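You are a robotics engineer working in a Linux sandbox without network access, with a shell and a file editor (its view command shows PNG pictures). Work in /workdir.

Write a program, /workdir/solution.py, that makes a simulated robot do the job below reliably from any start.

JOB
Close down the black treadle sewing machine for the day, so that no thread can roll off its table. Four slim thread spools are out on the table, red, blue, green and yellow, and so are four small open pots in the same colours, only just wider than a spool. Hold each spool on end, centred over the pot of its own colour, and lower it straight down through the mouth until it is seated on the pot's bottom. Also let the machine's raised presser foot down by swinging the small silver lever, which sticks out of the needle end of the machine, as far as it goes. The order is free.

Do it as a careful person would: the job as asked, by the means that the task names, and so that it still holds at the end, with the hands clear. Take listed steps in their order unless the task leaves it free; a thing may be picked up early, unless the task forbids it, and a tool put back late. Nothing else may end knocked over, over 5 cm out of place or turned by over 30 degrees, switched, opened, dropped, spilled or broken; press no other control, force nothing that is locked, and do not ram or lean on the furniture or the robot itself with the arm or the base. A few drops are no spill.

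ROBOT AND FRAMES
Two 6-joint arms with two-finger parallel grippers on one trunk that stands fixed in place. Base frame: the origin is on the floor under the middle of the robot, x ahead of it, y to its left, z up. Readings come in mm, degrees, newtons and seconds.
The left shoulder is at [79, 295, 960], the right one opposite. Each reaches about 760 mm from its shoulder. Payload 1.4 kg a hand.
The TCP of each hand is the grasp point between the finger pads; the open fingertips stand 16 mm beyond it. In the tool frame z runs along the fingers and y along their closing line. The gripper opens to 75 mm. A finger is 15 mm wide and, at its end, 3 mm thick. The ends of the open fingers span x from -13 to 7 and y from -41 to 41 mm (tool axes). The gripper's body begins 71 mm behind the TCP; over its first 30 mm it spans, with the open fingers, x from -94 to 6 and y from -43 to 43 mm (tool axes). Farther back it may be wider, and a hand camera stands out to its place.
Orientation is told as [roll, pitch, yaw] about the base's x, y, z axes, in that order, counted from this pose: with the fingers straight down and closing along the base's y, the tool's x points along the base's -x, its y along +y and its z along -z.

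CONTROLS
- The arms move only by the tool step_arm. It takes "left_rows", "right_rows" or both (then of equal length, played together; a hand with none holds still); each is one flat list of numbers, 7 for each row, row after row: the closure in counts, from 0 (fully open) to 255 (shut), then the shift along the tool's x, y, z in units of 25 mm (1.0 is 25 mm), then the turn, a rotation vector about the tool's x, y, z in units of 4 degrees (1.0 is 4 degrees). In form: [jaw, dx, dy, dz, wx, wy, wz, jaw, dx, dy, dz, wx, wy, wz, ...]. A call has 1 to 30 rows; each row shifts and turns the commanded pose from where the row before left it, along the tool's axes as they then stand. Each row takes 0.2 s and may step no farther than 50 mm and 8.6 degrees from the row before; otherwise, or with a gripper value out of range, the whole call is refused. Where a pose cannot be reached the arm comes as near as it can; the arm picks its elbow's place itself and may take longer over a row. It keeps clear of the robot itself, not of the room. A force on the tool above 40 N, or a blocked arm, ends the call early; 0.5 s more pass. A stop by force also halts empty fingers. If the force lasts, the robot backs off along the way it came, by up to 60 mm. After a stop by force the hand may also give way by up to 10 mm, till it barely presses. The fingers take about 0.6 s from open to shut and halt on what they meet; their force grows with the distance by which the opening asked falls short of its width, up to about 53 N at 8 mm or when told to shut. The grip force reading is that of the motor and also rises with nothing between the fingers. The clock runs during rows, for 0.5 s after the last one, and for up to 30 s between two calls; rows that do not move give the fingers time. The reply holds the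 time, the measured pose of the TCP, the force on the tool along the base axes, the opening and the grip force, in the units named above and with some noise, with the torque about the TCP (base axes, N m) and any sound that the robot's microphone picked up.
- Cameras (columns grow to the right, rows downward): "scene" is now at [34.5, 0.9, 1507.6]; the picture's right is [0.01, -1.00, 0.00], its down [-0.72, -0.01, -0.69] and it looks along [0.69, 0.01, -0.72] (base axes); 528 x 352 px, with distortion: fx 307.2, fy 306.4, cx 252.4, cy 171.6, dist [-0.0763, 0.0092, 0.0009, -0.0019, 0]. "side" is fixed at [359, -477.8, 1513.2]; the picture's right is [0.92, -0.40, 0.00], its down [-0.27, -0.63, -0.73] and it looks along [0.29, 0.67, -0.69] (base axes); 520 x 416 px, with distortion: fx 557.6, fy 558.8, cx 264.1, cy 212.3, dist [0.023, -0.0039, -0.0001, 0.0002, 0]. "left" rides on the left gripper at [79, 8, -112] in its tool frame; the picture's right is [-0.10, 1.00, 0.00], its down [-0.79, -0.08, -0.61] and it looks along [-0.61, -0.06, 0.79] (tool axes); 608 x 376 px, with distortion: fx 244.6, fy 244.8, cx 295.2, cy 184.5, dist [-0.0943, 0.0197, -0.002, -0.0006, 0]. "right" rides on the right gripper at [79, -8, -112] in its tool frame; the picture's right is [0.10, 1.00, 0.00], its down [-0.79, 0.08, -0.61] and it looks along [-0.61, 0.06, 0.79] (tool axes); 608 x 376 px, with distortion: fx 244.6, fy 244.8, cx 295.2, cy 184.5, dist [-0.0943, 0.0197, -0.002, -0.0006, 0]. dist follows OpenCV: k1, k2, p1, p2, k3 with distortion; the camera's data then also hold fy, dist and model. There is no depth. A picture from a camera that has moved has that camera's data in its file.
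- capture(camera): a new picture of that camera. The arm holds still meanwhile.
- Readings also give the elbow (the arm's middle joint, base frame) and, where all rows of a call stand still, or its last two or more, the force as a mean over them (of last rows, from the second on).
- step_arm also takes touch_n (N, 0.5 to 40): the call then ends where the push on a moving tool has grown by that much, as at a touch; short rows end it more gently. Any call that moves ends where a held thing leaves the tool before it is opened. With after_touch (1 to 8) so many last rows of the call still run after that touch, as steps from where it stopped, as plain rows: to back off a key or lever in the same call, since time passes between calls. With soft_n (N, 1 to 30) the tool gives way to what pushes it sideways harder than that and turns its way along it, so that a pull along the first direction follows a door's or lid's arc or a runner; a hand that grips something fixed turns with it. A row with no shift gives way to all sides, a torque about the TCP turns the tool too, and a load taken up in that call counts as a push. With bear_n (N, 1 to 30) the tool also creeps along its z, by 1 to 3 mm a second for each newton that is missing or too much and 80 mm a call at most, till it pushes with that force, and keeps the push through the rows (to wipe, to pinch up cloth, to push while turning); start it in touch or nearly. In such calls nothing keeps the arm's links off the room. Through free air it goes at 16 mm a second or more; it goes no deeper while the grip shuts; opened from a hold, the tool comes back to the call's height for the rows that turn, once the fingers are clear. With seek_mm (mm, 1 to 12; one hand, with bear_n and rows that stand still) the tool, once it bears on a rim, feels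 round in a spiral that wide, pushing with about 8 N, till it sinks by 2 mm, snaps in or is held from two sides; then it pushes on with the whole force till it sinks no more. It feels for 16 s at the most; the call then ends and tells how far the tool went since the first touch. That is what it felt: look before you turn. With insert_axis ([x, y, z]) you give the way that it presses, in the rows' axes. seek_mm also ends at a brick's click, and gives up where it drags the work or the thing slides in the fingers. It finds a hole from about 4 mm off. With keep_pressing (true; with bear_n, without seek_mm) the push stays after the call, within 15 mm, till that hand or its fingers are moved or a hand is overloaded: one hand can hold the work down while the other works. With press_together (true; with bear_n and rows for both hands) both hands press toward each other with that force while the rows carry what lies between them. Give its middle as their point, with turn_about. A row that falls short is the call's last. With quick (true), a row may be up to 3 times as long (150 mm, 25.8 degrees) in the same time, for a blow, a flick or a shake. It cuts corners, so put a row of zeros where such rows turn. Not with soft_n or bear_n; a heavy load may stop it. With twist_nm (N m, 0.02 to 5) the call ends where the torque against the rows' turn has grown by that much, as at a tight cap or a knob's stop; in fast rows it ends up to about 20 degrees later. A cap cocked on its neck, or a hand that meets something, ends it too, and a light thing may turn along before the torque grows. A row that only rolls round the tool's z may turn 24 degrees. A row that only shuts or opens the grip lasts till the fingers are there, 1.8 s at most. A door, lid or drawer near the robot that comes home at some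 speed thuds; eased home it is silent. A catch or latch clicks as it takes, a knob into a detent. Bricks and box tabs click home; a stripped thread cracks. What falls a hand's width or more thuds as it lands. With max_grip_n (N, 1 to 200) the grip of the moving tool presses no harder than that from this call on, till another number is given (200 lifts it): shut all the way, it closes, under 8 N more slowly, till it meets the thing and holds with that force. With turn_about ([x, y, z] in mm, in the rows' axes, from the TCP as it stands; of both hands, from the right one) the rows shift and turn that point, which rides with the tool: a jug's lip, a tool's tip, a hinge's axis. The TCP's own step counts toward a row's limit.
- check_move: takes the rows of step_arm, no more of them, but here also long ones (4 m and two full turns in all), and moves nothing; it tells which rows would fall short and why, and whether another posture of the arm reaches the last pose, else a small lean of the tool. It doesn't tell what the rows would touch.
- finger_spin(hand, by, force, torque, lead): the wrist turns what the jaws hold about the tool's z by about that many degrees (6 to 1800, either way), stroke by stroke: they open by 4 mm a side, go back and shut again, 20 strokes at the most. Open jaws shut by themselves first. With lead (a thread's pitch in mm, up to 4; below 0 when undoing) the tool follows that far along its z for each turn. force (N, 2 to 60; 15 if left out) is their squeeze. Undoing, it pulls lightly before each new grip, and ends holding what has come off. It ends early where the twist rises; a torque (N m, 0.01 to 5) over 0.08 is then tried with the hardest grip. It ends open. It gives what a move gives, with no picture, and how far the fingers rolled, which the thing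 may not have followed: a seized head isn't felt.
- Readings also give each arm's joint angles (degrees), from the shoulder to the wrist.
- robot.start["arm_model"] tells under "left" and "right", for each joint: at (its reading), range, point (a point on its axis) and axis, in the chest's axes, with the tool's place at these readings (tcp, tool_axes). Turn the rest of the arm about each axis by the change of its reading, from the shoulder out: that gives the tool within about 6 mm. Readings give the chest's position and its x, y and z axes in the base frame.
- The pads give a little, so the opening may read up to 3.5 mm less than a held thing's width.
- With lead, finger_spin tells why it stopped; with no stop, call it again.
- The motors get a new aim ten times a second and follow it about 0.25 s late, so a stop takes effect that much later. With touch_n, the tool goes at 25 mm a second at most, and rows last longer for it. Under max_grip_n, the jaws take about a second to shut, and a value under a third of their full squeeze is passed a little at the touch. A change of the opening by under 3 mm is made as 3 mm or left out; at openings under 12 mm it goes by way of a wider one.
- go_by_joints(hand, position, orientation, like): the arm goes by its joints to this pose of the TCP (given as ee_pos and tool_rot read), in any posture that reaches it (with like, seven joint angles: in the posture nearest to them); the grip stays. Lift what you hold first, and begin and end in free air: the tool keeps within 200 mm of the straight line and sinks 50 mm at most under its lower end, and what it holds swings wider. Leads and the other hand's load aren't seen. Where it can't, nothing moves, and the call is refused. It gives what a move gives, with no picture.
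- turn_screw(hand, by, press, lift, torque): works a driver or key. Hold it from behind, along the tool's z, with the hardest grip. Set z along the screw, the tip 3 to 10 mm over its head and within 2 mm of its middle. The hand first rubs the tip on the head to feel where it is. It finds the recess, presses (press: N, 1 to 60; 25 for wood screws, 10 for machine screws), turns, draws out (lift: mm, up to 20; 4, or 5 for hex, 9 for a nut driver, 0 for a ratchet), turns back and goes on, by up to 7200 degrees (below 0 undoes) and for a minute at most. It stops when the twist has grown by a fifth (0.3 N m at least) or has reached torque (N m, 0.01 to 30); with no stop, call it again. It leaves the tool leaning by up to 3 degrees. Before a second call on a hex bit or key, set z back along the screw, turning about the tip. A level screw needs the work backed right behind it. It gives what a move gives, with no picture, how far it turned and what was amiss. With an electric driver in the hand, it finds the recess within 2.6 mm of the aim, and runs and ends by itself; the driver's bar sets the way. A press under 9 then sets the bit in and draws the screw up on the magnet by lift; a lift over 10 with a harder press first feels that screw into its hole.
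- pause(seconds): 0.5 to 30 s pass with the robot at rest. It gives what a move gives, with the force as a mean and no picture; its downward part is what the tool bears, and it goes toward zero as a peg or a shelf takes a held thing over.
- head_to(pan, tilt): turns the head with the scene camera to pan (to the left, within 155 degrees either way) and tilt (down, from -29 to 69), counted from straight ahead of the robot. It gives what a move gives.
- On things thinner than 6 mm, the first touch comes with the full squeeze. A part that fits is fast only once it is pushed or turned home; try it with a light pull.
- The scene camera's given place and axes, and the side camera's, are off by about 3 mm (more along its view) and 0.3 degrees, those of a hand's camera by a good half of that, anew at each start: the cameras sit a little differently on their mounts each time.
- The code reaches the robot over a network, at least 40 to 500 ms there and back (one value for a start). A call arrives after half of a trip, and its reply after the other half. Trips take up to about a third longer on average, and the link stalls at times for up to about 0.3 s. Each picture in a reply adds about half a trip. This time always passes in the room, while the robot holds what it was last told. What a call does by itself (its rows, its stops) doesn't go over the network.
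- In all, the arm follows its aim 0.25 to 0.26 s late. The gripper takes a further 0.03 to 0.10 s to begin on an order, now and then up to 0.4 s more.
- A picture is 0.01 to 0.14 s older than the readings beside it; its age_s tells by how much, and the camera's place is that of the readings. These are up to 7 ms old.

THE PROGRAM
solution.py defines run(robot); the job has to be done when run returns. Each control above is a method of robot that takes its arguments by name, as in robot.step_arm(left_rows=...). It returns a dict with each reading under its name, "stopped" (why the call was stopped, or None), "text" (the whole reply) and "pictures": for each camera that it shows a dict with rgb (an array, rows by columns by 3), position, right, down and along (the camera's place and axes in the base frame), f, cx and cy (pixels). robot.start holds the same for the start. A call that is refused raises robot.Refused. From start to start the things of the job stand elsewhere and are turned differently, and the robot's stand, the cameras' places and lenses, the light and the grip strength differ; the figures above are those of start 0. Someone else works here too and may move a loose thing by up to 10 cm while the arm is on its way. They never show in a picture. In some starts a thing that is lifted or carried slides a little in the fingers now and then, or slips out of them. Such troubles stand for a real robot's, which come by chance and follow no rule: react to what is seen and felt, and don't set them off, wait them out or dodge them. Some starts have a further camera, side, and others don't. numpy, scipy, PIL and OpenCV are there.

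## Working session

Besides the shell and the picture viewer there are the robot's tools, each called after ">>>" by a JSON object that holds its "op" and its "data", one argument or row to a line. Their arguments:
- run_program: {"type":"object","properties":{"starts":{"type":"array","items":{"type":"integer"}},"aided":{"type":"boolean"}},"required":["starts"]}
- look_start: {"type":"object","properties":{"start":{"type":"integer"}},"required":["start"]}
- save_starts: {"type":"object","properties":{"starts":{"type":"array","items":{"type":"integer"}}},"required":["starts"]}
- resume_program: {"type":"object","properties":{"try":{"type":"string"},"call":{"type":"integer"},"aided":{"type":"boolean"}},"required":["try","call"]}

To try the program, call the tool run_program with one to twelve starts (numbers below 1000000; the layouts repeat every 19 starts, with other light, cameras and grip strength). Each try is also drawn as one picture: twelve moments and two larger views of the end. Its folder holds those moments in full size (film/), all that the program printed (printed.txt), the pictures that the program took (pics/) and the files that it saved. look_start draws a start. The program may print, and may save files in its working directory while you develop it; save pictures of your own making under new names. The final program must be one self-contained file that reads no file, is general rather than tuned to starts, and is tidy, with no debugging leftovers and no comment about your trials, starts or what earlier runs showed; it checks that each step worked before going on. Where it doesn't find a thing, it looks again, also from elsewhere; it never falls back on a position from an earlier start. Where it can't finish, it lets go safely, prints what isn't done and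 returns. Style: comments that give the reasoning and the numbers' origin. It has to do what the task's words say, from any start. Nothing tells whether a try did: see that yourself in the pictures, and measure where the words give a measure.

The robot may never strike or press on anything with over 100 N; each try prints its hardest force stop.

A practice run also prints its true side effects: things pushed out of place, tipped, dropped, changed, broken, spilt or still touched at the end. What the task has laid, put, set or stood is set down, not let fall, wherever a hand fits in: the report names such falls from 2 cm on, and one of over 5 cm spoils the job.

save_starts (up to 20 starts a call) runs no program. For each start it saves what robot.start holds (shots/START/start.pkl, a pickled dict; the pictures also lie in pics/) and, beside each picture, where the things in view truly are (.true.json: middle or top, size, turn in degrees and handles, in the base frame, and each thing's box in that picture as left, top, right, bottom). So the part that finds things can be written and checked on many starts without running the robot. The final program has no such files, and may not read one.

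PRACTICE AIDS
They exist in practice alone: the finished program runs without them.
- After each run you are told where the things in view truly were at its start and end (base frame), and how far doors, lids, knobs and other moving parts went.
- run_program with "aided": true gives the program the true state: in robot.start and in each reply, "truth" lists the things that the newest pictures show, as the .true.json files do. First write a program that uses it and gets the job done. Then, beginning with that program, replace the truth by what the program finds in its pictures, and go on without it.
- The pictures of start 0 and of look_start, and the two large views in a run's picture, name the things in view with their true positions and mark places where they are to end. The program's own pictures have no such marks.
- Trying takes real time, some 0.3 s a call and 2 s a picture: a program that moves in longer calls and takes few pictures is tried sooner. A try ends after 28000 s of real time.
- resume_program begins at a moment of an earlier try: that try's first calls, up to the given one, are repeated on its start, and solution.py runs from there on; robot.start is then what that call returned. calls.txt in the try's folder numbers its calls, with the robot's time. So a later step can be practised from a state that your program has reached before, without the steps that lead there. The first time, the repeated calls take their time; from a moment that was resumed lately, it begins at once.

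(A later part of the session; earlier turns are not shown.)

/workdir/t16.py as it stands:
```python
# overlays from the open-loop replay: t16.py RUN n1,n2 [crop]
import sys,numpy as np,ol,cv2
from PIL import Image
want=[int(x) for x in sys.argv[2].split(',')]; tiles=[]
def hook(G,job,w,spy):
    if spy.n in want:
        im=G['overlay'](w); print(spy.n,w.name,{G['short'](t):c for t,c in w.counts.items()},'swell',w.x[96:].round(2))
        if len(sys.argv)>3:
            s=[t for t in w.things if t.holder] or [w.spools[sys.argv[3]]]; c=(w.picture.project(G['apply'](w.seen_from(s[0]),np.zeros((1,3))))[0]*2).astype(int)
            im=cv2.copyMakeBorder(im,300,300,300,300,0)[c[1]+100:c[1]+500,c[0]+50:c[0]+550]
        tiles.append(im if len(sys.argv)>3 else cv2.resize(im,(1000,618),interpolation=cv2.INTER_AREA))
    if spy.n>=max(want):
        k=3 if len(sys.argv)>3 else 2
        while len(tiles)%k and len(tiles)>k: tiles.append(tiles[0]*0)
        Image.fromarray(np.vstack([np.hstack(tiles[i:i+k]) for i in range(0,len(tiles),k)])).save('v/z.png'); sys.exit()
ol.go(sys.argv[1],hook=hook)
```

>>> {"op": "run_program", "data": {
  "starts": [19,21,25,36,34,31,23,29],
  "aided": true
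}}

```text
start 19: the program ran to its end; ended at 405 s after 230 calls; force stops 0; side effects: bead pot was pushed out of place; spare spool is still touched; picture: runs/015_start19/film.png
truly, at the start (base frame, mm): thread spool middle [457.0, 155.0, 788.0], turned -41.0 degrees; bead pot middle [434.0, 107.0, 779.0], turned -101.0 degrees; thread spool middle [509.0, 122.0, 788.0], turned -67.0 degrees; bead pot middle [484.0, 57.0, 779.0], turned 20.0 degrees; thread spool middle [601.0, 78.0, 788.0], turned 122.0 degrees; bead pot middle [569.0, 5.0, 779.0], turned -110.0 degrees; thread spool middle [655.0, -121.0, 788.0], turned -65.0 degrees; bead pot middle [731.0, -64.0, 779.0], turned -143.0 degrees; treadle machine foot lever middle [687.0, 194.0, 847.0], turned to 50.0 degrees (shut 0.0, open 50.0); red sash middle [254.0, 347.0, 727.0], its own corners [[176.0, 344.0, 605.0], [292.0, 226.0, 761.0], [386.0, 294.0, 762.0], [258.0, 421.0, 627.0]], 54% lying open; tied bundle middle [436.0, 461.0, 798.0], turned -45.0 degrees; treadle machine needle bar middle [718.0, 173.0, 881.0], slid to 0.0 (shut 0.0, open 28.0)
truly, at the end (base frame, mm): thread spool middle [457.0, 155.0, 788.0], turned -41.0 degrees; bead pot middle [434.0, 107.0, 779.0], turned -101.0 degrees; thread spool middle [509.0, 122.0, 788.0], turned -67.0 degrees; bead pot middle [484.0, 57.0, 779.0], turned 20.0 degrees; thread spool middle [601.0, 78.0, 788.0], turned 122.0 degrees; bead pot middle [569.0, 5.0, 779.0], turned -110.0 degrees; thread spool middle [665.0, -90.0, 835.0], turned -61.0 degrees; bead pot middle [669.0, -89.0, 779.0], turned -131.0 degrees; treadle machine foot lever middle [687.0, 194.0, 847.0], turned to 50.0 degrees (shut 0.0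, open 50.0); thread cop middle [757.0, -175.0, 831.0], turned -45.0 degrees; thread cop middle [782.0, -135.0, 876.0], turned -45.0 degrees; thread cop middle [759.0, -179.0, 876.0], turned -45.0 degrees; thread cop middle [786.0, -135.0, 831.0], turned -45.0 degrees; thread cop middle [778.0, -135.0, 921.0], turned -45.0 degrees; thread cop middle [755.0, -171.0, 786.0], turned -45.0 degrees; tall plastic jar middle [783.0, -164.0, 887.0], turned -45.0 degrees
truly, parts that move: treadle machine foot lever turns from 0 (shut) to 50 (open) degrees: 50 at the start, 50 to 50 on the way, 50 at the end; treadle machine needle bar slides from 0 (shut) to 28 (open) mm: 0 at the start, 0 to 0 on the way, 0 at the end; treadle machine presser foot slides from 0 (shut) to 12 (open) mm: 11.5 at the start, 11.5 to 11.5 on the way, 11.5 at the end
yellow pitch 60

start 21: the program ran to its end; ended at 352 s after 231 calls; force stops 0; side effects: spare spool is still touched; picture: runs/015_start21/film.png
truly, at the start (base frame, mm): thread spool middle [490.0, 193.0, 788.0], turned -165.0 degrees; bead pot middle [463.0, 117.0, 779.0], turned -174.0 degrees; thread spool middle [559.0, 140.0, 788.0], turned 7.0 degrees; bead pot middle [495.0, 57.0, 779.0], turned -45.0 degrees; thread spool middle [639.0, 33.0, 788.0], turned 30.0 degrees; bead pot middle [579.0, 8.0, 779.0], turned 42.0 degrees; thread spool middle [665.0, -61.0, 788.0], turned 41.0 degrees; bead pot middle [721.0, -83.0, 779.0], turned 156.0 degrees; treadle machine foot lever middle [687.0, 194.0, 847.0], turned to 50.0 degrees (shut 0.0, open 50.0); red sash middle [254.0, 347.0, 727.0], its own corners [[176.0, 344.0, 605.0], [292.0, 226.0, 761.0], [386.0, 294.0, 762.0], [258.0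, 421.0, 627.0]], 54% lying open; tied bundle middle [436.0, 461.0, 798.0], turned -45.0 degrees; treadle machine needle bar middle [718.0, 173.0, 881.0], slid to 0.0 (shut 0.0, open 28.0); rag ball middle [709.0, 328.0, 799.0], turned -45.0 degrees
truly, at the end (base frame, mm): thread spool middle [490.0, 193.0, 788.0], turned -165.0 degrees; bead pot middle [463.0, 117.0, 779.0], turned -174.0 degrees; thread spool middle [471.0, 62.0, 836.0], turned -14.0 degrees; bead pot middle [474.0, 61.0, 779.0], turned -51.0 degrees; thread spool middle [639.0, 33.0, 788.0], turned 30.0 degrees; bead pot middle [579.0, 8.0, 779.0], turned 42.0 degrees; thread spool middle [665.0, -61.0, 788.0], turned 41.0 degrees; bead pot middle [721.0, -83.0, 779.0], turned 156.0 degrees; treadle machine foot lever middle [687.0, 194.0, 847.0], turned to 50.0 degrees (shut 0.0, open 50.0); treadle machine needle bar middle [718.0, 173.0, 881.0], slid to 0.0 (shut 0.0, open 28.0); treadle machine presser foot middle [728.0, 184.0, 787.0], slid to 11.5 (shut 0.0, open 12.0); bobbin middle [767.0, 39.0, 771.0], turned -45.0 degrees; thread cop middle [759.0, -179.0, 876.0], turned -45.0 degrees; thread cop middle [761.0, -183.0, 921.0], turned -45.0 degrees; thread cop middle [757.0, -175.0, 831.0], turned -45.0 degrees; thread cop middle [778.0, -135.0, 921.0], turned -45.0 degrees
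truly, parts that move: treadle machine foot lever turns from 0 (shut) to 50 (open) degrees: 50 at the start, 50 to 50 on the way, 50 at the end; treadle machine needle bar slides from 0 (shut) to 28 (open) mm: 0 at the start, 0 to 0 on the way, 0 at the end; treadle machine presser foot slides from 0 (shut) to 12 (open) mm: 11.5 at the start, 11.5 to 11.5 on the way, 11.5 at the end
blue pitch 30

start 25: the program ran to its end; ended at 339 s after 213 calls; force stops 0; side effects: bead pot was pushed out of place; spare spool is still touched; picture: runs/015_start25/film.png
truly, at the start (base frame, mm): thread spool middle [472.0, 190.0, 788.0], turned 123.0 degrees; bead pot middle [416.0, 130.0, 779.0], turned 161.0 degrees; thread spool middle [577.0, 95.0, 788.0], turned 170.0 degrees; bead pot middle [512.0, 65.0, 779.0], turned 14.0 degrees; thread spool middle [628.0, 41.0, 788.0], turned 120.0 degrees; bead pot middle [571.0, -17.0, 779.0], turned 90.0 degrees; thread spool middle [719.0, -23.0, 788.0], turned 177.0 degrees; bead pot middle [699.0, -75.0, 779.0], turned -64.0 degrees; treadle machine foot lever middle [686.0, 194.0, 847.0], turned to 50.0 degrees (shut 0.0, open 50.0); tied bundle middle [436.0, 461.0, 798.0], turned -45.0 degrees; red sash middle [254.0, 347.0, 727.0], its own corners [[176.0, 344.0, 605.0], [292.0, 226.0, 761.0], [386.0, 294.0, 762.0], [258.0, 421.0, 627.0]], 54% lying open; pattern box middle [618.0, 519.0, 812.0], turned -45.0 degrees
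truly, at the end (base frame, mm): thread spool middle [472.0, 190.0, 788.0], turned 123.0 degrees; bead pot middle [416.0, 130.0, 779.0], turned 161.0 degrees; thread spool middle [577.0, 95.0, 788.0], turned 170.0 degrees; bead pot middle [512.0, 65.0, 779.0], turned 14.0 degrees; thread spool middle [628.0, 41.0, 788.0], turned 120.0 degrees; bead pot middle [571.0, -17.0, 779.0], turned 90.0 degrees; thread spool middle [630.0, -103.0, 837.0], turned 162.0 degrees; bead pot middle [632.0, -102.0, 779.0], turned -71.0 degrees; treadle machine foot lever middle [686.0, 194.0, 847.0], turned to 50.0 degrees (shut 0.0, open 50.0); thread cop middle [757.0, -175.0, 831.0], turned -45.0 degrees; thread cop middle [759.0, -179.0, 876.0], turned -45.0 degrees; thread cop middle [782.0, -135.0, 876.0], turned -45.0 degrees; thread cop middle [755.0, -171.0, 786.0], turned -45.0 degrees; thread cop middle [787.0, -135.0, 831.0], turned -45.0 degrees; thread cop middle [761.0, -182.0, 921.0], turned -45.0 degrees; thread cop middle [778.0, -135.0, 921.0], turned -45.0 degrees
truly, parts that move: treadle machine foot lever turns from 0 (shut) to 50 (open) degrees: 50 at the start, 50 to 50 on the way, 50 at the end; treadle machine needle bar slides from 0 (shut) to 28 (open) mm: 0 at the start, 0 to 0 on the way, 0 at the end; treadle machine presser foot slides from 0 (shut) to 12 (open) mm: 11.5 at the start, 11.5 to 11.5 on the way, 11.5 at the end; treadle machine stitch dial turns from 0 (shut) to 140 (open) degrees: 0 at the start, 0 to 0 on the way, 0 at the end
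yellow pitch 60

start 36: the program ran to its end; ended at 277 s after 204 calls; force stops 0; side effects: bead pot was pushed out of place; spare spool is still touched; picture: runs/015_start36/film.png
truly, at the start (base frame, mm): thread spool middle [481.0, 199.0, 788.0], turned 73.0 degrees; bead pot middle [426.0, 147.0, 779.0], turned -166.0 degrees; thread spool middle [535.0, 134.0, 788.0], turned -89.0 degrees; bead pot middle [452.0, 76.0, 779.0], turned 42.0 degrees; thread spool middle [625.0, 17.0, 788.0], turned -104.0 degrees; bead pot middle [581.0, 48.0, 779.0], turned -69.0 degrees; thread spool middle [663.0, -37.0, 788.0], turned -9.0 degrees; bead pot middle [721.0, -51.0, 779.0], turned 137.0 degrees; treadle machine foot lever middle [686.0, 194.0, 847.0], turned to 50.0 degrees (shut 0.0, open 50.0); red sash middle [254.0, 347.0, 727.0], its own corners [[176.0, 344.0, 605.0], [292.0, 226.0, 761.0], [386.0, 294.0, 762.0], [258.0, 421.0, 627.0]], 54% lying open; tied bundle middle [436.0, 461.0, 798.0], turned -45.0 degrees; treadle machine needle bar middle [718.0, 173.0, 881.0], slid to 0.0 (shut 0.0, open 28.0); rag ball middle [709.0, 328.0, 799.0], turned -45.0 degrees
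truly, at the end (base frame, mm): thread spool middle [481.0, 199.0, 788.0], turned 73.0 degrees; bead pot middle [426.0, 147.0, 779.0], turned -166.0 degrees; thread spool middle [535.0, 134.0, 788.0], turned -89.0 degrees; bead pot middle [452.0, 76.0, 779.0], turned 42.0 degrees; thread spool middle [625.0, 17.0, 788.0], turned -104.0 degrees; bead pot middle [581.0, 48.0, 779.0], turned -69.0 degrees; thread spool middle [651.0, -71.0, 832.0], turned -12.0 degrees; bead pot middle [653.0, -71.0, 779.0], turned 154.0 degrees; treadle machine foot lever middle [686.0, 194.0, 847.0], turned to 50.0 degrees (shut 0.0, open 50.0); thread cop middle [782.0, -135.0, 876.0], turned -45.0 degrees; thread cop middle [757.0, -175.0, 831.0], turned -45.0 degrees; thread cop middle [759.0, -179.0, 876.0], turned -45.0 degrees; thread cop middle [787.0, -135.0, 831.0], turned -45.0 degrees; thread cop middle [778.0, -135.0, 921.0], turned -45.0 degrees; thread cop middle [755.0, -171.0, 786.0], turned -45.0 degrees; tall plastic jar middle [783.0, -163.0, 887.0], turned -45.0 degrees
truly, parts that move: treadle machine foot lever turns from 0 (shut) to 50 (open) degrees: 50 at the start, 50 to 50 on the way, 50 at the end; treadle machine needle bar slides from 0 (shut) to 28 (open) mm: 0 at the start, 0 to 0 on the way, 0 at the end; treadle machine presser foot slides from 0 (shut) to 12 (open) mm: 11.5 at the start, 11.5 to 11.5 on the way, 11.5 at the end
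yellow pitch 60

start 34: the program ran to its end; ended at 347 s after 215 calls; force stops 0; side effects: bead pot was pushed out of place; spare spool is still touched; spare spool does not stay where it was left; picture: runs/015_start34/film.png
truly, at the start (base frame, mm): thread spool middle [556.0, 45.0, 788.0], turned -152.0 degrees; bead pot middle [492.0, 9.0, 779.0], turned -75.0 degrees; thread spool middle [594.0, 14.0, 788.0], turned -45.0 degrees; bead pot middle [544.0, -54.0, 779.0], turned -26.0 degrees; thread spool middle [667.0, -30.0, 788.0], turned -142.0 degrees; bead pot middle [611.0, -79.0, 779.0], turned -28.0 degrees; thread spool middle [696.0, -133.0, 788.0], turned 16.0 degrees; bead pot middle [688.0, -211.0, 779.0], turned -50.0 degrees; treadle machine foot lever middle [722.0, 88.0, 847.0], turned to 50.0 degrees (shut 0.0, open 50.0); red sash middle [289.0, 241.0, 727.0], its own corners [[211.0, 238.0, 605.0], [327.0, 120.0, 761.0], [421.0, 188.0, 762.0], [294.0, 315.0, 627.0]], 54% lying open; tied bundle middle [471.0, 355.0, 798.0], turned -45.0 degrees
truly, at the end (base frame, mm): thread spool middle [556.0, 45.0, 788.0], turned -152.0 degrees; bead pot middle [492.0, 9.0, 779.0], turned -75.0 degrees; thread spool middle [594.0, 14.0, 788.0], turned -45.0 degrees; bead pot middle [544.0, -54.0, 779.0], turned -26.0 degrees; thread spool middle [549.0, -107.0, 834.0], turned -154.0 degrees; bead pot middle [553.0, -104.0, 779.0], turned -19.0 degrees; thread spool middle [696.0, -133.0, 788.0], turned 16.0 degrees; bead pot middle [688.0, -211.0, 779.0], turned -50.0 degrees; treadle machine foot lever middle [722.0, 88.0, 847.0], turned to 50.0 degrees (shut 0.0, open 50.0); treadle machine needle bar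 middle [753.0, 67.0, 881.0], slid to 0.0 (shut 0.0, open 28.0); rag ball middle [744.0, 222.0, 799.0], turned -45.0 degrees; treadle machine presser foot middle [764.0, 78.0, 787.0], slid to 11.5 (shut 0.0, open 12.0); tied bundle middle [471.0, 355.0, 798.0], turned -45.0 degrees; bobbin middle [803.0, -67.0, 771.0], turned -45.0 degrees; thread cop middle [792.0, -281.0, 831.0], turned -45.0 degrees; thread cop middle [818.0, -241.0, 876.0], turned -45.0 degrees
truly, parts that move: treadle machine foot lever turns from 0 (shut) to 50 (open) degrees: 50 at the start, 50 to 50 on the way, 50 at the end; treadle machine needle bar slides from 0 (shut) to 28 (open) mm: 0 at the start, 0 to 0 on the way, 0 at the end; treadle machine presser foot slides from 0 (shut) to 12 (open) mm: 11.5 at the start, 11.5 to 11.5 on the way, 11.5 at the end; treadle machine stitch dial turns from 0 (shut) to 140 (open) degrees: 0 at the start, 0 to 0 on the way, 0 at the end
green pitch 55

start 31: the program ran to its end; ended at 291 s after 198 calls; force stops 0; side effects: spare spool is still touched; picture: runs/015_start31/film.png
truly, at the start (base frame, mm): thread spool middle [592.0, 94.0, 788.0], turned -15.0 degrees; bead pot middle [513.0, 110.0, 779.0], turned -142.0 degrees; thread spool middle [585.0, 18.0, 788.0], turned -13.0 degrees; bead pot middle [476.0, 15.0, 779.0], turned 2.0 degrees; thread spool middle [587.0, -124.0, 788.0], turned 40.0 degrees; bead pot middle [510.0, -87.0, 779.0], turned -99.0 degrees; thread spool middle [550.0, -223.0, 788.0], turned -145.0 degrees; bead pot middle [494.0, -205.0, 779.0], turned -67.0 degrees; treadle machine foot lever middle [723.0, -48.0, 847.0], turned to 50.0 degrees (shut 0.0, open 50.0);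 thread cop middle [509.0, -368.0, 921.0], turned -90.0 degrees; thread cop middle [510.0, -363.0, 876.0], turned -90.0 degrees; thread cop middle [554.0, -346.0, 921.0], turned -90.0 degrees; thread cop middle [511.0, -359.0, 831.0], turned -90.0 degrees; thread cop middle [558.0, -348.0, 876.0], turned -90.0 degrees; tall plastic jar middle [538.0, -370.0, 887.0], turned -90.0 degrees; thread cop middle [551.0, -396.0, 921.0], turned -90.0 degrees
truly, at the end (base frame, mm): thread spool middle [592.0, 94.0, 788.0], turned -15.0 degrees; bead pot middle [513.0, 110.0, 779.0], turned -142.0 degrees; thread spool middle [585.0, 18.0, 788.0], turned -13.0 degrees; bead pot middle [476.0, 15.0, 779.0], turned 2.0 degrees; thread spool middle [469.0, -108.0, 834.0], turned 53.0 degrees; bead pot middle [469.0, -108.0, 779.0], turned -89.0 degrees; thread spool middle [550.0, -223.0, 788.0], turned -145.0 degrees; bead pot middle [494.0, -205.0, 779.0], turned -67.0 degrees; treadle machine foot lever middle [723.0, -48.0, 847.0], turned to 50.0 degrees (shut 0.0, open 50.0); bobbin middle [670.0, -215.0, 771.0], turned -90.0 degrees; thread cop middle [511.0, -359.0, 831.0], turned -90.0 degrees; thread cop middle [558.0, -348.0, 876.0], turned -90.0 degrees; thread cop middle [510.0, -363.0, 876.0], turned -90.0 degrees; thread cop middle [554.0, -346.0, 921.0], turned -90.0 degrees; thread cop middle [513.0, -355.0, 786.0], turned -90.0 degrees; thread cop middle [561.0, -352.0, 831.0], turned -90.0 degrees
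truly, parts that move: treadle machine foot lever turns from 0 (shut) to 50 (open) degrees: 50 at the start, 50 to 50 on the way, 50 at the end; treadle machine needle bar slides from 0 (shut) to 28 (open) mm: 0 at the start, 0 to 0 on the way, 0 at the end; treadle machine presser foot slides from 0 (shut) to 12 (open) mm: 11.5 at the start, 11.5 to 11.5 on the way, 11.5 at the end; treadle machine stitch dial turns from 0 (shut) to 140 (open) degrees: 0 at the start, 0 to 0 on the way, 0 at the end
green pitch 30

start 23: the program ran to its end; ended at 297 s after 216 calls; force stops 0; side effects: spare spool is still touched; picture: runs/015_start23/film.png
truly, at the start (base frame, mm): thread spool middle [539.0, 93.0, 788.0], turned 163.0 degrees; bead pot middle [479.0, 65.0, 779.0], turned -138.0 degrees; thread spool middle [629.0, -3.0, 788.0], turned 48.0 degrees; bead pot middle [547.0, -46.0, 779.0], turned 37.0 degrees; thread spool middle [677.0, -56.0, 788.0], turned -70.0 degrees; bead pot middle [630.0, -99.0, 779.0], turned -53.0 degrees; thread spool middle [709.0, -88.0, 788.0], turned 144.0 degrees; bead pot middle [682.0, -179.0, 779.0], turned 156.0 degrees; treadle machine foot lever middle [722.0, 88.0, 847.0], turned to 50.0 degrees (shut 0.0, open 50.0); tied bundle middle [471.0, 355.0, 798.0], turned -45.0 degrees; red sash middle [289.0, 241.0, 727.0], its own corners [[211.0, 238.0, 605.0], [327.0, 120.0, 761.0], [421.0, 188.0, 762.0], [294.0, 315.0, 627.0]], 54% lying open; pattern box middle [653.0, 413.0, 812.0], turned -45.0 degrees
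truly, at the end (base frame, mm): thread spool middle [539.0, 93.0, 788.0], turned 163.0 degrees; bead pot middle [479.0, 65.0, 779.0], turned -138.0 degrees; thread spool middle [499.0, -66.0, 832.0], turned 56.0 degrees; bead pot middle [506.0, -60.0, 779.0], turned 34.0 degrees; thread spool middle [677.0, -56.0, 788.0], turned -70.0 degrees; bead pot middle [630.0, -99.0, 779.0], turned -53.0 degrees; thread spool middle [709.0, -88.0, 788.0], turned 144.0 degrees; bead pot middle [682.0, -179.0, 779.0], turned 156.0 degrees; treadle machine foot lever middle [722.0, 88.0, 847.0], turned to 50.0 degrees (shut 0.0, open 50.0); tied bundle middle [471.0, 355.0, 798.0], turned -45.0 degrees; treadle machine needle bar middle [753.0, 67.0, 881.0], slid to 0.0 (shut 0.0, open 28.0); red sash middle [289.0, 241.0, 727.0], its own corners [[211.0, 238.0, 605.0], [327.0, 120.0, 761.0], [421.0, 188.0, 762.0], [294.0, 315.0, 627.0]], 54% lying open; rag ball middle [744.0, 222.0, 799.0], turned -45.0 degrees; treadle machine presser foot middle [764.0, 78.0, 787.0], slid to 11.5 (shut 0.0, open 12.0); bobbin middle [803.0, -67.0, 771.0], turned -45.0 degrees; pattern box middle [653.0, 413.0, 812.0], turned -45.0 degrees
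truly, parts that move: treadle machine foot lever turns from 0 (shut) to 50 (open) degrees: 50 at the start, 50 to 50 on the way, 50 at the end; treadle machine needle bar slides from 0 (shut) to 28 (open) mm: 0 at the start, 0 to 0 on the way, 0 at the end; treadle machine presser foot slides from 0 (shut) to 12 (open) mm: 11.5 at the start, 11.5 to 11.5 on the way, 11.5 at the end; treadle machine stitch dial turns from 0 (shut) to 140 (open) degrees: 0 at the start, 0 to 0 on the way, 0 at the end
blue pitch 45

start 29: the program ran to its end; ended at 297 s after 220 calls; force stops 0; side effects: spare spool is still touched; picture: runs/015_start29/film.png
truly, at the start (base frame, mm): thread spool middle [499.0, 105.0, 788.0], turned 46.0 degrees; bead pot middle [507.0, 50.0, 779.0], turned 121.0 degrees; thread spool middle [581.0, 2.0, 788.0], turned 135.0 degrees; bead pot middle [505.0, -15.0, 779.0], turned -58.0 degrees; thread spool middle [574.0, -121.0, 788.0], turned -44.0 degrees; bead pot middle [489.0, -83.0, 779.0], turned -10.0 degrees; thread spool middle [564.0, -199.0, 788.0], turned 49.0 degrees; bead pot middle [476.0, -211.0, 779.0], turned 18.0 degrees; treadle machine foot lever middle [723.0, -48.0, 847.0], turned to 50.0 degrees (shut 0.0, open 50.0); thread cop middle [509.0, -368.0, 921.0], turned -90.0 degrees; thread cop middle [510.0, -363.0, 876.0], turned -90.0 degrees; thread cop middle [554.0, -346.0, 921.0], turned -90.0 degrees; thread cop middle [511.0, -359.0, 831.0], turned -90.0 degrees; tall plastic jar middle [538.0, -370.0, 887.0], turned -90.0 degrees; thread cop middle [558.0, -348.0, 876.0], turned -90.0 degrees; thread cop middle [551.0, -396.0, 921.0], turned -90.0 degrees
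truly, at the end (base frame, mm): thread spool middle [456.0, 73.0, 836.0], turned 72.0 degrees; bead pot middle [465.0, 72.0, 779.0], turned 107.0 degrees; thread spool middle [581.0, 2.0, 788.0], turned 135.0 degrees; bead pot middle [505.0, -15.0, 779.0], turned -58.0 degrees; thread spool middle [574.0, -121.0, 788.0], turned -44.0 degrees; bead pot middle [489.0, -83.0, 779.0], turned -10.0 degrees; thread spool middle [564.0, -199.0, 788.0], turned 49.0 degrees; bead pot middle [476.0, -211.0, 779.0], turned 18.0 degrees; treadle machine foot lever middle [723.0, -48.0, 847.0], turned to 50.0 degrees (shut 0.0, open 50.0); treadle machine needle bar middle [730.0, -85.0, 881.0], slid to 0.0 (shut 0.0, open 28.0); red sash middle [525.0, 366.0, 727.0], its own corners [[468.0, 419.0, 605.0], [466.0, 254.0, 761.0], [581.0, 235.0, 762.0], [581.0, 415.0, 627.0]], 54% lying open; thread cop middle [511.0, -359.0, 831.0], turned -90.0 degrees; thread cop middle [510.0, -363.0, 876.0], turned -90.0 degrees; treadle machine presser foot middle [745.0, -85.0, 787.0], slid to 11.5 (shut 0.0, open 12.0); thread cop middle [513.0, -355.0, 786.0], turned -90.0 degrees; thread cop middle [509.0, -368.0, 921.0], turned -90.0 degrees
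truly, parts that move: treadle machine foot lever turns from 0 (shut) to 50 (open) degrees: 50 at the start, 50 to 50 on the way, 50 at the end; treadle machine needle bar slides from 0 (shut) to 28 (open) mm: 0 at the start, 0 to 0 on the way, 0 at the end; treadle machine presser foot slides from 0 (shut) to 12 (open) mm: 11.5 at the start, 11.5 to 11.5 on the way, 11.5 at the end
red pitch 30
```

```bash
cd /workdir; cat > t20.py <<'EOF'
import re,glob,sys,numpy as np
for d in sorted(glob.glob(f'runs/{sys.argv[1]}*')):
    print('==',d[5:])
    for l in open(d+'/trace.txt'):
        if 'TROUBLE' in l or ('MOVED' in l and 'inhand' in l): print('  ',re.sub(r' +',' ',l[:9]+l[l.find('MOVED'):][:20] if 'MOVED' in l else l).strip())
        if not l.startswith('TRIAL'): continue
        v=[[float(x) for x in m.split()] for m in re.findall(r'\[([^]]*)\]',l)]; tl=re.findall(r'(\d+)/(\d+)',l)
        print('  lean %3.0f/%s x %4.1f %4.1f h'%(-v[0][0],tl[0][0] if tl else '-',*v[1]),*['%.1f,%.1f,%.1f'%tuple(x) for x in re.findall(r'xxx',l)],*['(%s)'%','.join('%.1f'%float(y) for y in m.split()) for m in re.findall(r'(?:->|\|) \[([^]]*)\]',l)],'IN' if ' IN ' in l else '--','pot %.0f'%v[-1][0],'tilt '+tl[-1][1] if tl and tl[-1][1]!='0' else '')
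EOF
python3 t20.py 015
```

```text
== 015_start19
   40 LOOK rMOVED ['yp'] dcam [
  lean   8/6 x  2.3  0.9 h (2.7,1.1,-0.8) (-1.4,0.9,-6.5) IN pot -4 
   47 LOOK rMOVED ['yp'] dcam [
   54 LOOK rMOVED ['yp'] dcam [
   60 LOOK rMOVED ['yp'] dcam [
  lean  10/8 x  3.9 -1.2 h (4.1,-1.2,-1.5) (-0.7,-0.7,-2.4) (0.9,-0.3,-2.4) -- pot -4 
   70 LOOK rMOVED ['yp'] dcam [
   73 LOOK rMOVED ['yp'] dcam [
  lean   7/5 x  2.0 -0.5 h (2.2,-0.4,-2.1) (0.2,-0.1,-2.3) (-0.2,-0.2,-3.6) -- pot -7 
  lean  11/9 x  3.1  1.2 h (2.5,0.8,-1.7) (-0.4,-0.4,-4.6) IN pot -3 
  lean   8/6 x  2.3 -0.5 h (1.8,-0.7,-3.1) (-0.4,-0.6,-3.3) (-1.1,-0.5,-6.5) IN pot -5 
  lean  11/9 x  3.5 -1.1 h (3.8,-1.1,-1.2) (-1.4,-0.5,-1.3) -- pot -1 
   126 LOOK MOVED ['yp'] dcam [
  lean   8/6 x  2.9  0.3 h (2.6,-0.2,-2.8) (-0.6,-0.1,-3.6) (-1.7,-0.2,-6.8) IN pot -4 
   142 LOOK MOVED ['yp'] dcam [-
  lean  10/9 x  1.7 -0.5 h (1.8,-0.7,-2.0) (-0.3,-0.2,-3.2) (-1.4,-0.3,-4.9) IN pot -4 
  lean   8/7 x  3.8  0.6 h (4.0,0.5,-2.2) (-2.0,-0.1,-7.2) IN pot -2 
  lean  10/9 x  3.0 -0.6 h (3.8,-1.0,-1.6) (-1.2,-0.3,-2.5) (-1.1,0.3,-9.6) IN pot -6 
  lean   7/6 x  3.0 -1.3 h (2.8,-1.3,-1.7) (-1.0,-1.1,-1.2) -- pot -0 
  lean  10/10 x  2.9 -0.7 h (3.4,-0.8,-1.8) (-1.6,-0.2,-4.7) IN pot -2 
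  lean   8/8 x  2.4  0.3 h (2.8,0.3,-2.1) (-0.4,-0.1,-6.4) IN pot -3 
  lean  10/10 x  2.0  1.0 h (2.4,0.8,-0.2) (-1.1,-0.1,-4.2) (-0.1,-0.2,-11.1) IN pot -7 
== 015_start21
  lean   7/7 x  2.8  0.6 h (3.4,0.9,-0.6) (1.3,1.1,-0.5) -- pot -0 
  lean  11/10 x  1.7 -0.8 h (1.1,-0.1,-2.4) (1.4,-0.0,-3.0) (1.8,0.0,-3.3) -- pot 3 tilt 6
  lean   8/8 x  2.4  1.0 h (2.9,1.2,-1.2) (-0.9,1.6,-6.0) IN pot -3 
  lean  10/10 x  2.3  1.3 h (1.8,1.0,-1.6) (-0.5,1.8,-7.2) IN pot -4 
  lean   8/7 x  3.0  0.0 h (4.2,-0.2,-1.0) (-1.3,0.2,-4.9) IN pot -3 
  lean  11/10 x  1.7 -0.3 h (1.9,-0.6,-2.1) (1.7,-0.6,-2.6) (3.4,-2.2,-2.8) -- pot 2 tilt 6
  lean   8/7 x  1.3 -1.3 h (1.0,-1.0,-2.3) (0.9,-0.9,-2.3) (0.9,-1.0,-2.3) -- pot 2 tilt 3
  lean  10/9 x  1.3  0.4 h (1.9,0.5,-0.8) (0.9,0.4,-0.9) -- pot -0 
  lean   8/8 x  2.4 -0.4 h (3.6,-0.8,-1.2) (0.5,-0.8,-2.1) (-0.9,-0.6,-8.7) IN pot -4 
  lean  10/9 x  1.3  0.2 h (1.0,0.2,-1.3) (-0.9,0.4,-6.9) IN pot -4 
  lean   9/7 x  3.1 -0.1 h (3.4,-0.5,-1.3) (-1.1,-0.0,-5.0) IN pot -3 
  lean  10/10 x  2.6  0.6 h (2.7,0.2,-1.1) (-0.6,0.1,-1.2) -- pot -0 
  lean   8/7 x  3.1  1.2 h (3.3,1.1,-0.9) (1.3,0.9,-1.1) -- pot -0 
  lean  10/11 x  2.5  1.6 h (2.5,1.2,-0.8) (-0.7,0.3,-1.7) -- pot -0 
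== 015_start23
  lean   8/7 x  3.7 -0.2 h (4.1,-0.7,-0.7) (-0.2,-0.6,-5.9) IN pot -3 
  lean  11/9 x  4.0 -0.1 h (5.0,0.6,-0.4) (1.0,0.3,-0.6) -- pot 0 
  lean   8/7 x  2.9 -0.5 h (4.0,-1.3,-0.5) (-1.1,-1.1,-6.2) IN pot -2 
  lean  11/10 x  2.6 -1.3 h (3.8,-1.5,-0.9) (-0.7,-1.1,-3.9) (-1.3,-1.2,-9.5) IN pot -5 tilt 2
  lean   8/7 x  2.9  0.3 h (3.9,0.6,-0.2) (-1.2,-0.8,-3.9) (-1.5,-0.8,-12.3) IN pot -8 
  lean  11/10 x  2.7  1.0 h (3.9,1.6,0.4) (1.2,2.2,1.2) -- pot 2 
  lean   8/8 x  3.4 -0.2 h (4.5,0.8,0.4) (0.8,1.1,0.3) -- pot 1 
  lean  10/10 x  3.3 -1.7 h (4.3,-2.3,-0.1) (-0.6,-0.6,-3.2) (-1.0,-0.8,-7.9) IN pot -5 tilt 1
  lean   8/7 x  3.0  1.6 h (4.2,2.0,0.5) (0.5,1.1,0.3) -- pot -1 
  lean  11/10 x  3.0  1.6 h (4.1,1.4,0.0) (0.2,0.8,-0.4) -- pot -2 
  lean   8/7 x  1.9  0.4 h (2.3,-0.3,-1.1) (-1.7,-0.9,-7.1) IN pot -4 
  lean  12/11 x  2.9  0.8 h (4.1,1.3,0.5) (0.8,1.1,0.2) -- pot -1 
  lean   8/7 x  2.5  2.2 h (3.5,2.3,-0.1) (1.4,1.8,-0.0) -- pot -0 tilt 1
   214 LOOK MOVED ['gs'] dcam [-
  lean  11/10 x  2.4 -1.0 h (3.5,-1.2,0.2) (-3.8,-1.2,-6.0) IN pot -2 tilt 7
== 015_start25
   46 LOOK rMOVED ['yp'] dcam [-
  lean   9/7 x  2.9 -0.5 h (3.3,-0.9,-0.3) (-0.5,0.2,-3.0) (1.4,0.2,-8.3) IN pot -9 
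   59 LOOK rMOVED ['yp'] dcam [
  lean  11/8 x  3.0 -1.4 h (4.1,-1.3,0.3) (0.2,-0.1,-4.1) (1.9,-0.2,-10.5) IN pot -9 
  lean   7/5 x  2.0 -0.9 h (2.3,-1.5,0.5) (1.0,-1.1,0.6) -- pot -1 
   79 LOOK rMOVED ['yp'] dcam [-
  lean  11/8 x  2.1  0.0 h (2.8,0.5,-0.4) (1.0,-0.0,-6.4) IN pot -5 
   96 LOOK rMOVED ['yp'] dcam [-
  lean   9/6 x  2.3  1.2 h (2.6,0.4,-0.2) (1.1,-0.1,-5.4) IN pot -7 
   106 LOOK MOVED ['gs'] dcam [
   109 LOOK MOVED ['gp', 'yp'] d
  lean  10/8 x  2.4 -0.3 h (2.5,-0.8,0.4) (1.2,0.1,-7.2) IN pot -7 
   113 LOOK MOVED ['gp'] dcam [-
  lean   8/6 x  2.8  1.8 h (3.2,1.8,0.6) (-0.3,2.2,1.7) -- pot -0 
   132 LOOK MOVED ['gp', 'yp'] d
  lean  11/9 x  2.3 -0.0 h (2.8,0.3,-0.4) (0.9,0.0,-4.9) IN pot -5 
   142 LOOK MOVED ['yp'] dcam [
   145 LOOK MOVED ['yp'] dcam [-
  lean   8/6 x  1.8 -0.9 h (3.1,-1.2,0.0) (0.5,-0.3,-3.9) (0.3,-0.3,-9.1) IN pot -12 
   158 LOOK MOVED ['yp'] dcam [
  lean  11/8 x  2.3  0.2 h (2.2,-0.1,-1.8) (0.7,0.0,-5.7) IN pot -4 
   171 LOOK MOVED ['yp'] dcam [-
  lean   8/6 x  2.2  0.2 h (3.4,-0.5,0.1) (0.4,0.1,-4.8) IN pot -5 
   181 LOOK MOVED ['yp'] dcam [
  lean  11/9 x  2.3  1.8 h (4.1,1.7,-0.3) (0.9,0.9,0.6) -- pot -3 
  lean   8/7 x  2.5  1.4 h (3.9,3.5,1.0) (-1.4,3.8,1.6) -- pot 1 
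   211 LOOK MOVED ['yp'] dcam [
  lean  11/9 x  1.9 -0.1 h (3.4,-0.3,-0.5) (1.1,-0.0,-5.1) IN pot -5 
== 015_start29
  lean   8/6 x  2.5  0.2 h (2.7,0.2,-0.5) (-1.3,0.6,-5.0) IN pot -5 
   56 LOOK lMOVED ['rs'] dcam [-
  lean  11/9 x  3.4  0.4 h (3.9,0.1,-0.6) (-0.6,0.6,-6.9) IN pot -5 
  lean   8/6 x  2.4 -0.6 h (3.2,-0.8,-1.2) (0.7,-0.4,-1.8) -- pot -1 
  lean  11/8 x  2.0 -0.1 h (0.1,0.0,-5.8) IN pot -0 
  lean   8/6 x  0.0  1.1 h (0.5,0.6,-1.1) (0.8,1.2,-1.5) -- pot 2 tilt 3
  lean  11/9 x  2.4 -1.0 h (2.8,-0.9,-0.8) (0.9,-1.1,-0.7) -- pot -0 
   120 LOOK MOVED ['rp'] dcam [
  lean   8/6 x  3.1  0.2 h (3.4,0.4,-0.1) (-0.7,0.7,-4.1) (0.1,0.5,-10.3) IN pot -10 
  lean  11/9 x  2.9 -0.1 h (3.1,-0.3,-0.8) (-0.9,0.8,-4.6) IN pot -3 
  lean   8/6 x  2.2 -0.6 h (1.5,-1.0,-1.5) (2.0,-1.9,-1.5) -- pot 1 tilt 4
  lean  11/9 x  2.1 -1.0 h (1.9,-1.1,-1.6) (-0.8,0.6,-5.5) IN pot -4 
  lean   8/6 x  4.0 -0.0 h (3.4,0.3,-1.1) (-1.7,0.1,-5.5) IN pot -4 tilt 2
   189 LOOK MOVED ['rs'] dcam [-
  lean   8/7 x  0.9  1.0 h (1.6,1.0,-1.9) (1.2,0.9,-1.8) -- pot 3 tilt 1
  lean   8/7 x  3.1 -0.1 h (2.5,0.0,-1.1) (-1.8,0.0,-4.5) IN pot -3 tilt 2
  lean  11/9 x  2.5 -0.9 h (2.7,-1.1,-0.5) (-1.9,-0.4,-2.9) (-2.8,-0.4,-9.3) IN pot -4 tilt 8
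== 015_start31
  lean   8/7 x  2.6 -1.3 h (4.2,-2.1,-0.3) (2.4,-1.8,-0.8) -- pot -1 
  lean  10/9 x  2.8 -0.4 h (2.8,-0.1,-1.5) (0.3,-0.6,-7.7) IN pot -4 
  lean   8/7 x  3.0 -0.3 h (3.6,-0.1,-1.2) (0.0,-0.8,-6.9) IN pot -5 
  lean  11/9 x  2.3 -0.4 h (1.4,-0.6,-6.4) IN pot -1 
  lean   8/6 x  2.7  1.6 h (3.7,2.2,-0.2) (2.5,1.5,-0.4) -- pot -1 
  lean  11/8 x  1.7 -1.1 h (1.5,-0.3,-6.3) IN pot -2 
  lean   8/6 x  3.5  1.6 h (4.7,1.0,-0.5) (3.0,1.3,-0.6) -- pot 0 
  lean  11/8 x  2.2 -1.7 h (3.9,-2.2,0.3) (1.8,-1.5,0.3) -- pot -0 
  lean   8/5 x  2.0  0.2 h (2.5,0.5,-1.2) (1.8,-0.2,-4.9) IN pot -6 
  lean  11/6 x  2.9  1.9 h (4.0,1.9,0.1) (2.6,1.3,-0.3) -- pot -1 
  lean   8/4 x  3.8 -1.7 h (5.0,-1.6,-0.3) (1.2,-1.0,-0.4) -- pot -2 tilt 1
  lean  11/6 x  2.3 -1.8 h (3.3,-2.0,0.3) (1.8,-1.7,0.2) -- pot -1 
  lean   8/3 x  2.9 -1.4 h (3.3,-1.6,-0.2) (0.8,-0.7,-4.1) (0.4,-0.9,-10.2) IN pot -9 
   197 LOOK MOVED ['yp'] dcam [-
  lean  10/7 x  3.1 -0.8 h (3.6,-0.5,-0.8) (0.8,-0.5,-1.6) -- pot 0 
== 015_start34
   40 LOOK rMOVED ['gp'] dcam [-
  lean   8/7 x  2.4  0.6 h (2.5,1.0,-0.5) (0.6,0.1,-6.4) IN pot -6 
   50 LOOK rMOVED ['gp'] dcam [-
  lean  10/10 x  2.6  0.8 h (2.7,1.1,0.2) (0.6,-0.3,-5.3) IN pot -5 
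   60 LOOK rMOVED ['gp'] dcam [-
  lean   8/7 x  2.4 -0.2 h (2.9,-0.3,-0.2) (0.7,-0.3,-5.5) IN pot -5 
   70 LOOK rMOVED ['gp'] dcam [-
  lean  11/10 x  3.2  0.0 h (4.1,0.1,0.4) (0.2,-0.3,-5.0) IN pot -7 
  lean   9/8 x  3.5 -1.0 h (4.0,-0.8,0.0) (-0.7,-0.5,-0.9) -- pot -0 
   93 LOOK rMOVED ['gp'] dcam [-
  lean  11/10 x  2.8 -0.1 h (3.8,0.1,0.1) (0.3,-0.1,-5.8) IN pot -6 
  lean   8/7 x  2.3 -0.2 h (3.2,-0.8,-0.3) (-1.7,-0.3,-2.0) -- pot -0 
  lean  11/10 x  2.4 -1.6 h (3.7,-1.9,0.8) (-0.2,-1.3,1.3) -- pot -0 
   130 LOOK MOVED ['gp'] dcam [
   133 LOOK MOVED ['gp'] dcam [-
  lean   8/7 x  1.9 -1.1 h (3.1,-1.1,0.0) (-0.7,-0.4,-3.5) (0.4,-0.2,-11.5) IN pot -10 
  lean  11/10 x  3.1 -1.8 h (4.8,-2.5,1.3) (0.2,-2.2,2.2) -- pot -0 
  lean   8/8 x  2.6  0.4 h (3.4,0.2,0.0) (-0.9,0.1,-4.7) IN pot -4 
   186 LOOK MOVED ['gp'] dcam [
  lean  11/11 x  1.9  0.1 h (4.4,-0.2,-0.0) (1.5,0.1,-6.6) IN pot -6 
  lean   8/7 x  3.2 -0.3 h (4.4,-0.5,-0.2) (-0.3,0.1,-0.8) -- pot -1 
  lean  11/10 x  3.2 -1.4 h (4.6,-1.0,0.3) (-1.3,-0.2,-4.9) IN pot -2 tilt 2
== 015_start36
   37 LOOK rMOVED ['yp'] dcam [-
   43 LOOK rMOVED ['yp'] dcam [
  lean   7/6 x  2.5  0.7 h (2.6,0.6,-1.1) (-1.7,-0.1,-8.7) IN pot -5 
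   50 LOOK rMOVED ['yp'] dcam [
  lean  11/9 x  1.9  0.5 h (0.8,-0.1,-2.7) (-1.5,-0.8,-7.9) IN pot -4 
   71 LOOK rMOVED ['yp'] dcam [-
   74 LOOK rMOVED ['yp'] dcam [-
  lean   8/6 x  3.5  0.0 h (5.0,-0.3,-0.4) (0.1,-0.7,-6.5) IN pot -8 
   81 LOOK rMOVED ['yp'] dcam [-
   84 LOOK rMOVED ['yp'] dcam [
  lean  11/8 x  2.0 -0.1 h (2.6,-0.2,-1.5) (-0.1,-0.6,-6.8) IN pot -6 
   94 LOOK rMOVED ['yp'] dcam [-
   97 LOOK rMOVED ['gp', 'yp'] d
  lean   9/5 x  2.9 -0.1 h (3.8,0.1,-0.9) (-0.2,-0.5,-7.1) IN pot -8 
   107 LOOK MOVED ['yp'] dcam [-
  lean  11/7 x  2.5 -0.5 h (2.8,-0.4,-0.7) (0.2,-0.5,-7.2) IN pot -7 
   120 LOOK MOVED ['yp'] dcam [-
  lean   8/4 x  2.5 -0.6 h (2.6,-0.6,-0.6) (0.1,-0.5,-5.6) IN pot -6 
  lean  12/6 x  3.5  1.1 h (4.1,1.1,0.5) (0.2,0.1,0.4) -- pot -2 
  lean   8/2 x  3.2  0.7 h (3.6,0.9,-0.7) (0.6,-0.2,-1.9) -- pot -3 
  lean  11/4 x  2.0 -2.0 h (3.2,-2.1,0.6) (0.0,-1.6,0.4) -- pot -2 
  lean   9/2 x  3.1  1.0 h (4.6,1.1,-0.2) (-0.6,1.5,0.1) -- pot -0 
  lean  12/4 x  3.1 -1.4 h (4.4,-1.4,-0.4) (0.6,-1.6,0.5) -- pot -2 
  lean   9/1 x  3.4  1.3 h (3.9,1.4,-0.3) (-1.4,1.7,-0.2) -- pot -1 
   202 LOOK MOVED ['yp'] dcam [-
  lean  11/5 x  3.4 -0.2 h (4.5,0.0,0.2) (1.3,-0.5,-8.1) IN pot -9 
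```

```bash
cd /workdir && export OMP_NUM_THREADS=1 OPENBLAS_NUM_THREADS=1; python3 ol.py 015_start36 -v | sed -E 's/ +/ /g' | awk 'NR%8<2' | cut -c1-140; python3 t16.py 015_start36 40,41,186,187,190,191 yellow | cut -c1-200
```

```text
30 right yellow (85, 106) h 20.6 err [ 0.8 0.3 -1.4] tilt [-0.1 0.4] 1 true in hand [17.2 -0.6 16.2]
41 left yellow (14, 16) h 3.9 err [-0.2 -0.2 -1.1] tilt [-7.3 0.1] 7 true in hand [17.7 -0.1 16.2]
43 right yellow (71, 83) POT h -1.7 err [ 3.9 0.4 -0.7] tilt [-6.7 0.1] 6 true in hand [19.7 -0.8 12.6]
55 left yellow (19, 19) h 8.9 err [-0.6 0.2 -1.1] tilt [-11.2 2.3] 10 true in hand [17.7 -0.6 16.2]
57 right yellow (69, 79) h -3.1 err [-0.6 -0.5 -1.1] tilt [-10.2 2.4] 9 true in hand [17.7 0. 16.2]
69 left yellow (20, 20) h 6.8 err [-1.1 0.6 -1.2] tilt [-8.5 1.9] 6 true in hand [17.4 -1.1 16.8]
71 right yellow (75, 82) POT h -0.9 err [ 3.8 0.2 -0.9] tilt [-8.1 2. ] 6 true in hand [19.4 -0.6 12.4]
82 left yellow (12, 13) h -1.9 err [-0.9 0.4 -0.9] tilt [-10.2 0.5] 8 true in hand [17.9 -0.8 16.5]
84 right yellow (65, 71) POT h -7.0 err [-0.7 0.2 -1. ] tilt [-9.2 0.4] 7 true in hand [17.8 -0.7 16.3]
95 left yellow (11, 14) h -1.5 err [-1.7 0.3 -1.5] tilt [-8.1 -0. ] 5 true in hand [16.9 -0.7 17. ]
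97 right yellow (65, 72) POT h -7.5 err [-0.9 -0.4 -0.5] tilt [-6.9 -0.1] 3 true in hand [18.1 0.1 16.8]
108 left yellow (6, 9) h -7.5 err [-2. -0.2 -0.5] tilt [-9.2 0.5] 5 true in hand [17.3 -0.2 17.8]
111 right yellow (94, 104) h 9.1 err [-2.8 0.8 -0.9] tilt [-8.9 0.2] 4 true in hand [16.7 -1.2 18.5]
121 left yellow (7, 10) h -5.7 err [-1. -0.2 -0.7] tilt [-6.7 0.4] 3 true in hand [17.4 -0.2 16.7]
124 right yellow (91, 98) h 4.5 err [-2.5 -0.3 -0.5] tilt [-10.5 0.7] 6 true in hand [16.9 -0.1 18.3]
134 left yellow (11, 12) h -0.4 err [-1.9 1. -0.4] tilt [-11.5 0.7] 6 true in hand [17. -1.4 18.1]
137 right yellow (100, 107) h 7.5 err [-2.3 0.7 -0.5] tilt [-8.5 0.1] 2 true in hand [17. -1. 18.5]
148 left yellow (14, 21) h 7.2 err [-1.7 -0.6 -0.8] tilt [-11. 0.6] 5 true in hand [17.1 0.2 17.8]
150 right yellow (75, 87) h 0.2 err [-1.6 -0. -0.8] tilt [-10.6 0.7] 4 true in hand [16.8 -0.3 17.5]
161 left yellow (15, 20) h 6.3 err [-1.9 0.2 -0.7] tilt [-8.9 1.1] 2 true in hand [17.1 -0.6 17.9]
163 right yellow (77, 86) h -0.6 err [-1.4 -0. -0.6] tilt [-8.3 1. ] 2 true in hand [17.3 -0.4 17.3]
174 left yellow (16, 20) h 7.6 err [-2.1 -0.2 -0.4] tilt [-11.6 1.4] 5 true in hand [17.2 -0.2 18.2]
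176 right yellow (79, 86) h -1.0 err [-1.5 0.4 -1. ] tilt [-10.9 1.4] 4 true in hand [16.9 -0.8 17.3]
187 left yellow (14, 14) h -0.6 err [-1.5 -0.1 -0.6] tilt [-7.5 0.4] 1 true in hand [17.2 -0.3 17.3]
189 right yellow (72, 83) h -0.5 err [-1.9 -0.5 -0.5] tilt [-7.3 0.4] 1 true in hand [17.1 0.1 17.7]
200 left yellow (13, 13) h -0.3 err [-2. 0.1 -0.3] tilt [-10.4 1.8] 5 true in hand [17.2 -0.5 17.6]
202 right yellow (65, 73) POT h -8.5 err [-1. 0.4 0.5] tilt [-8.7 1.9] 3 true in hand [18.2 -0.7 17.1]
40 right {'gs': (16, 21), 'ys': (82, 98), 'yp': (56, 83), 'M': (19, 21)} swell [-0.5 -0.6 -0.2]
41 left {'bs': (66, 86), 'gs': (40, 40), 'ys': (14, 16), 'bp': (84, 120), 'gp': (82, 82), 'yp': (50, 52), 'M': (71, 79)} swell [-0.5 -0.6 -0.2]
186 right {'gs': (105, 108), 'ys': (78, 87), 'gp': (83, 83), 'yp': (87, 98), 'M': (33, 33)} swell [-0.5 -0.7 -0.2]
187 left {'bs': (60, 87), 'gs': (40, 40), 'ys': (14, 14), 'bp': (76, 119), 'gp': (76, 82), 'yp': (51, 51), 'M': (75, 78)} swell [-0.5 -0.7 -0.2]
190 left {'bs': (60, 87), 'gs': (39, 39), 'ys': (13, 13), 'bp': (78, 119), 'gp': (77, 82), 'yp': (37, 37), 'M': (73, 78)} swell [-0.5 -0.7 -0.2]
```

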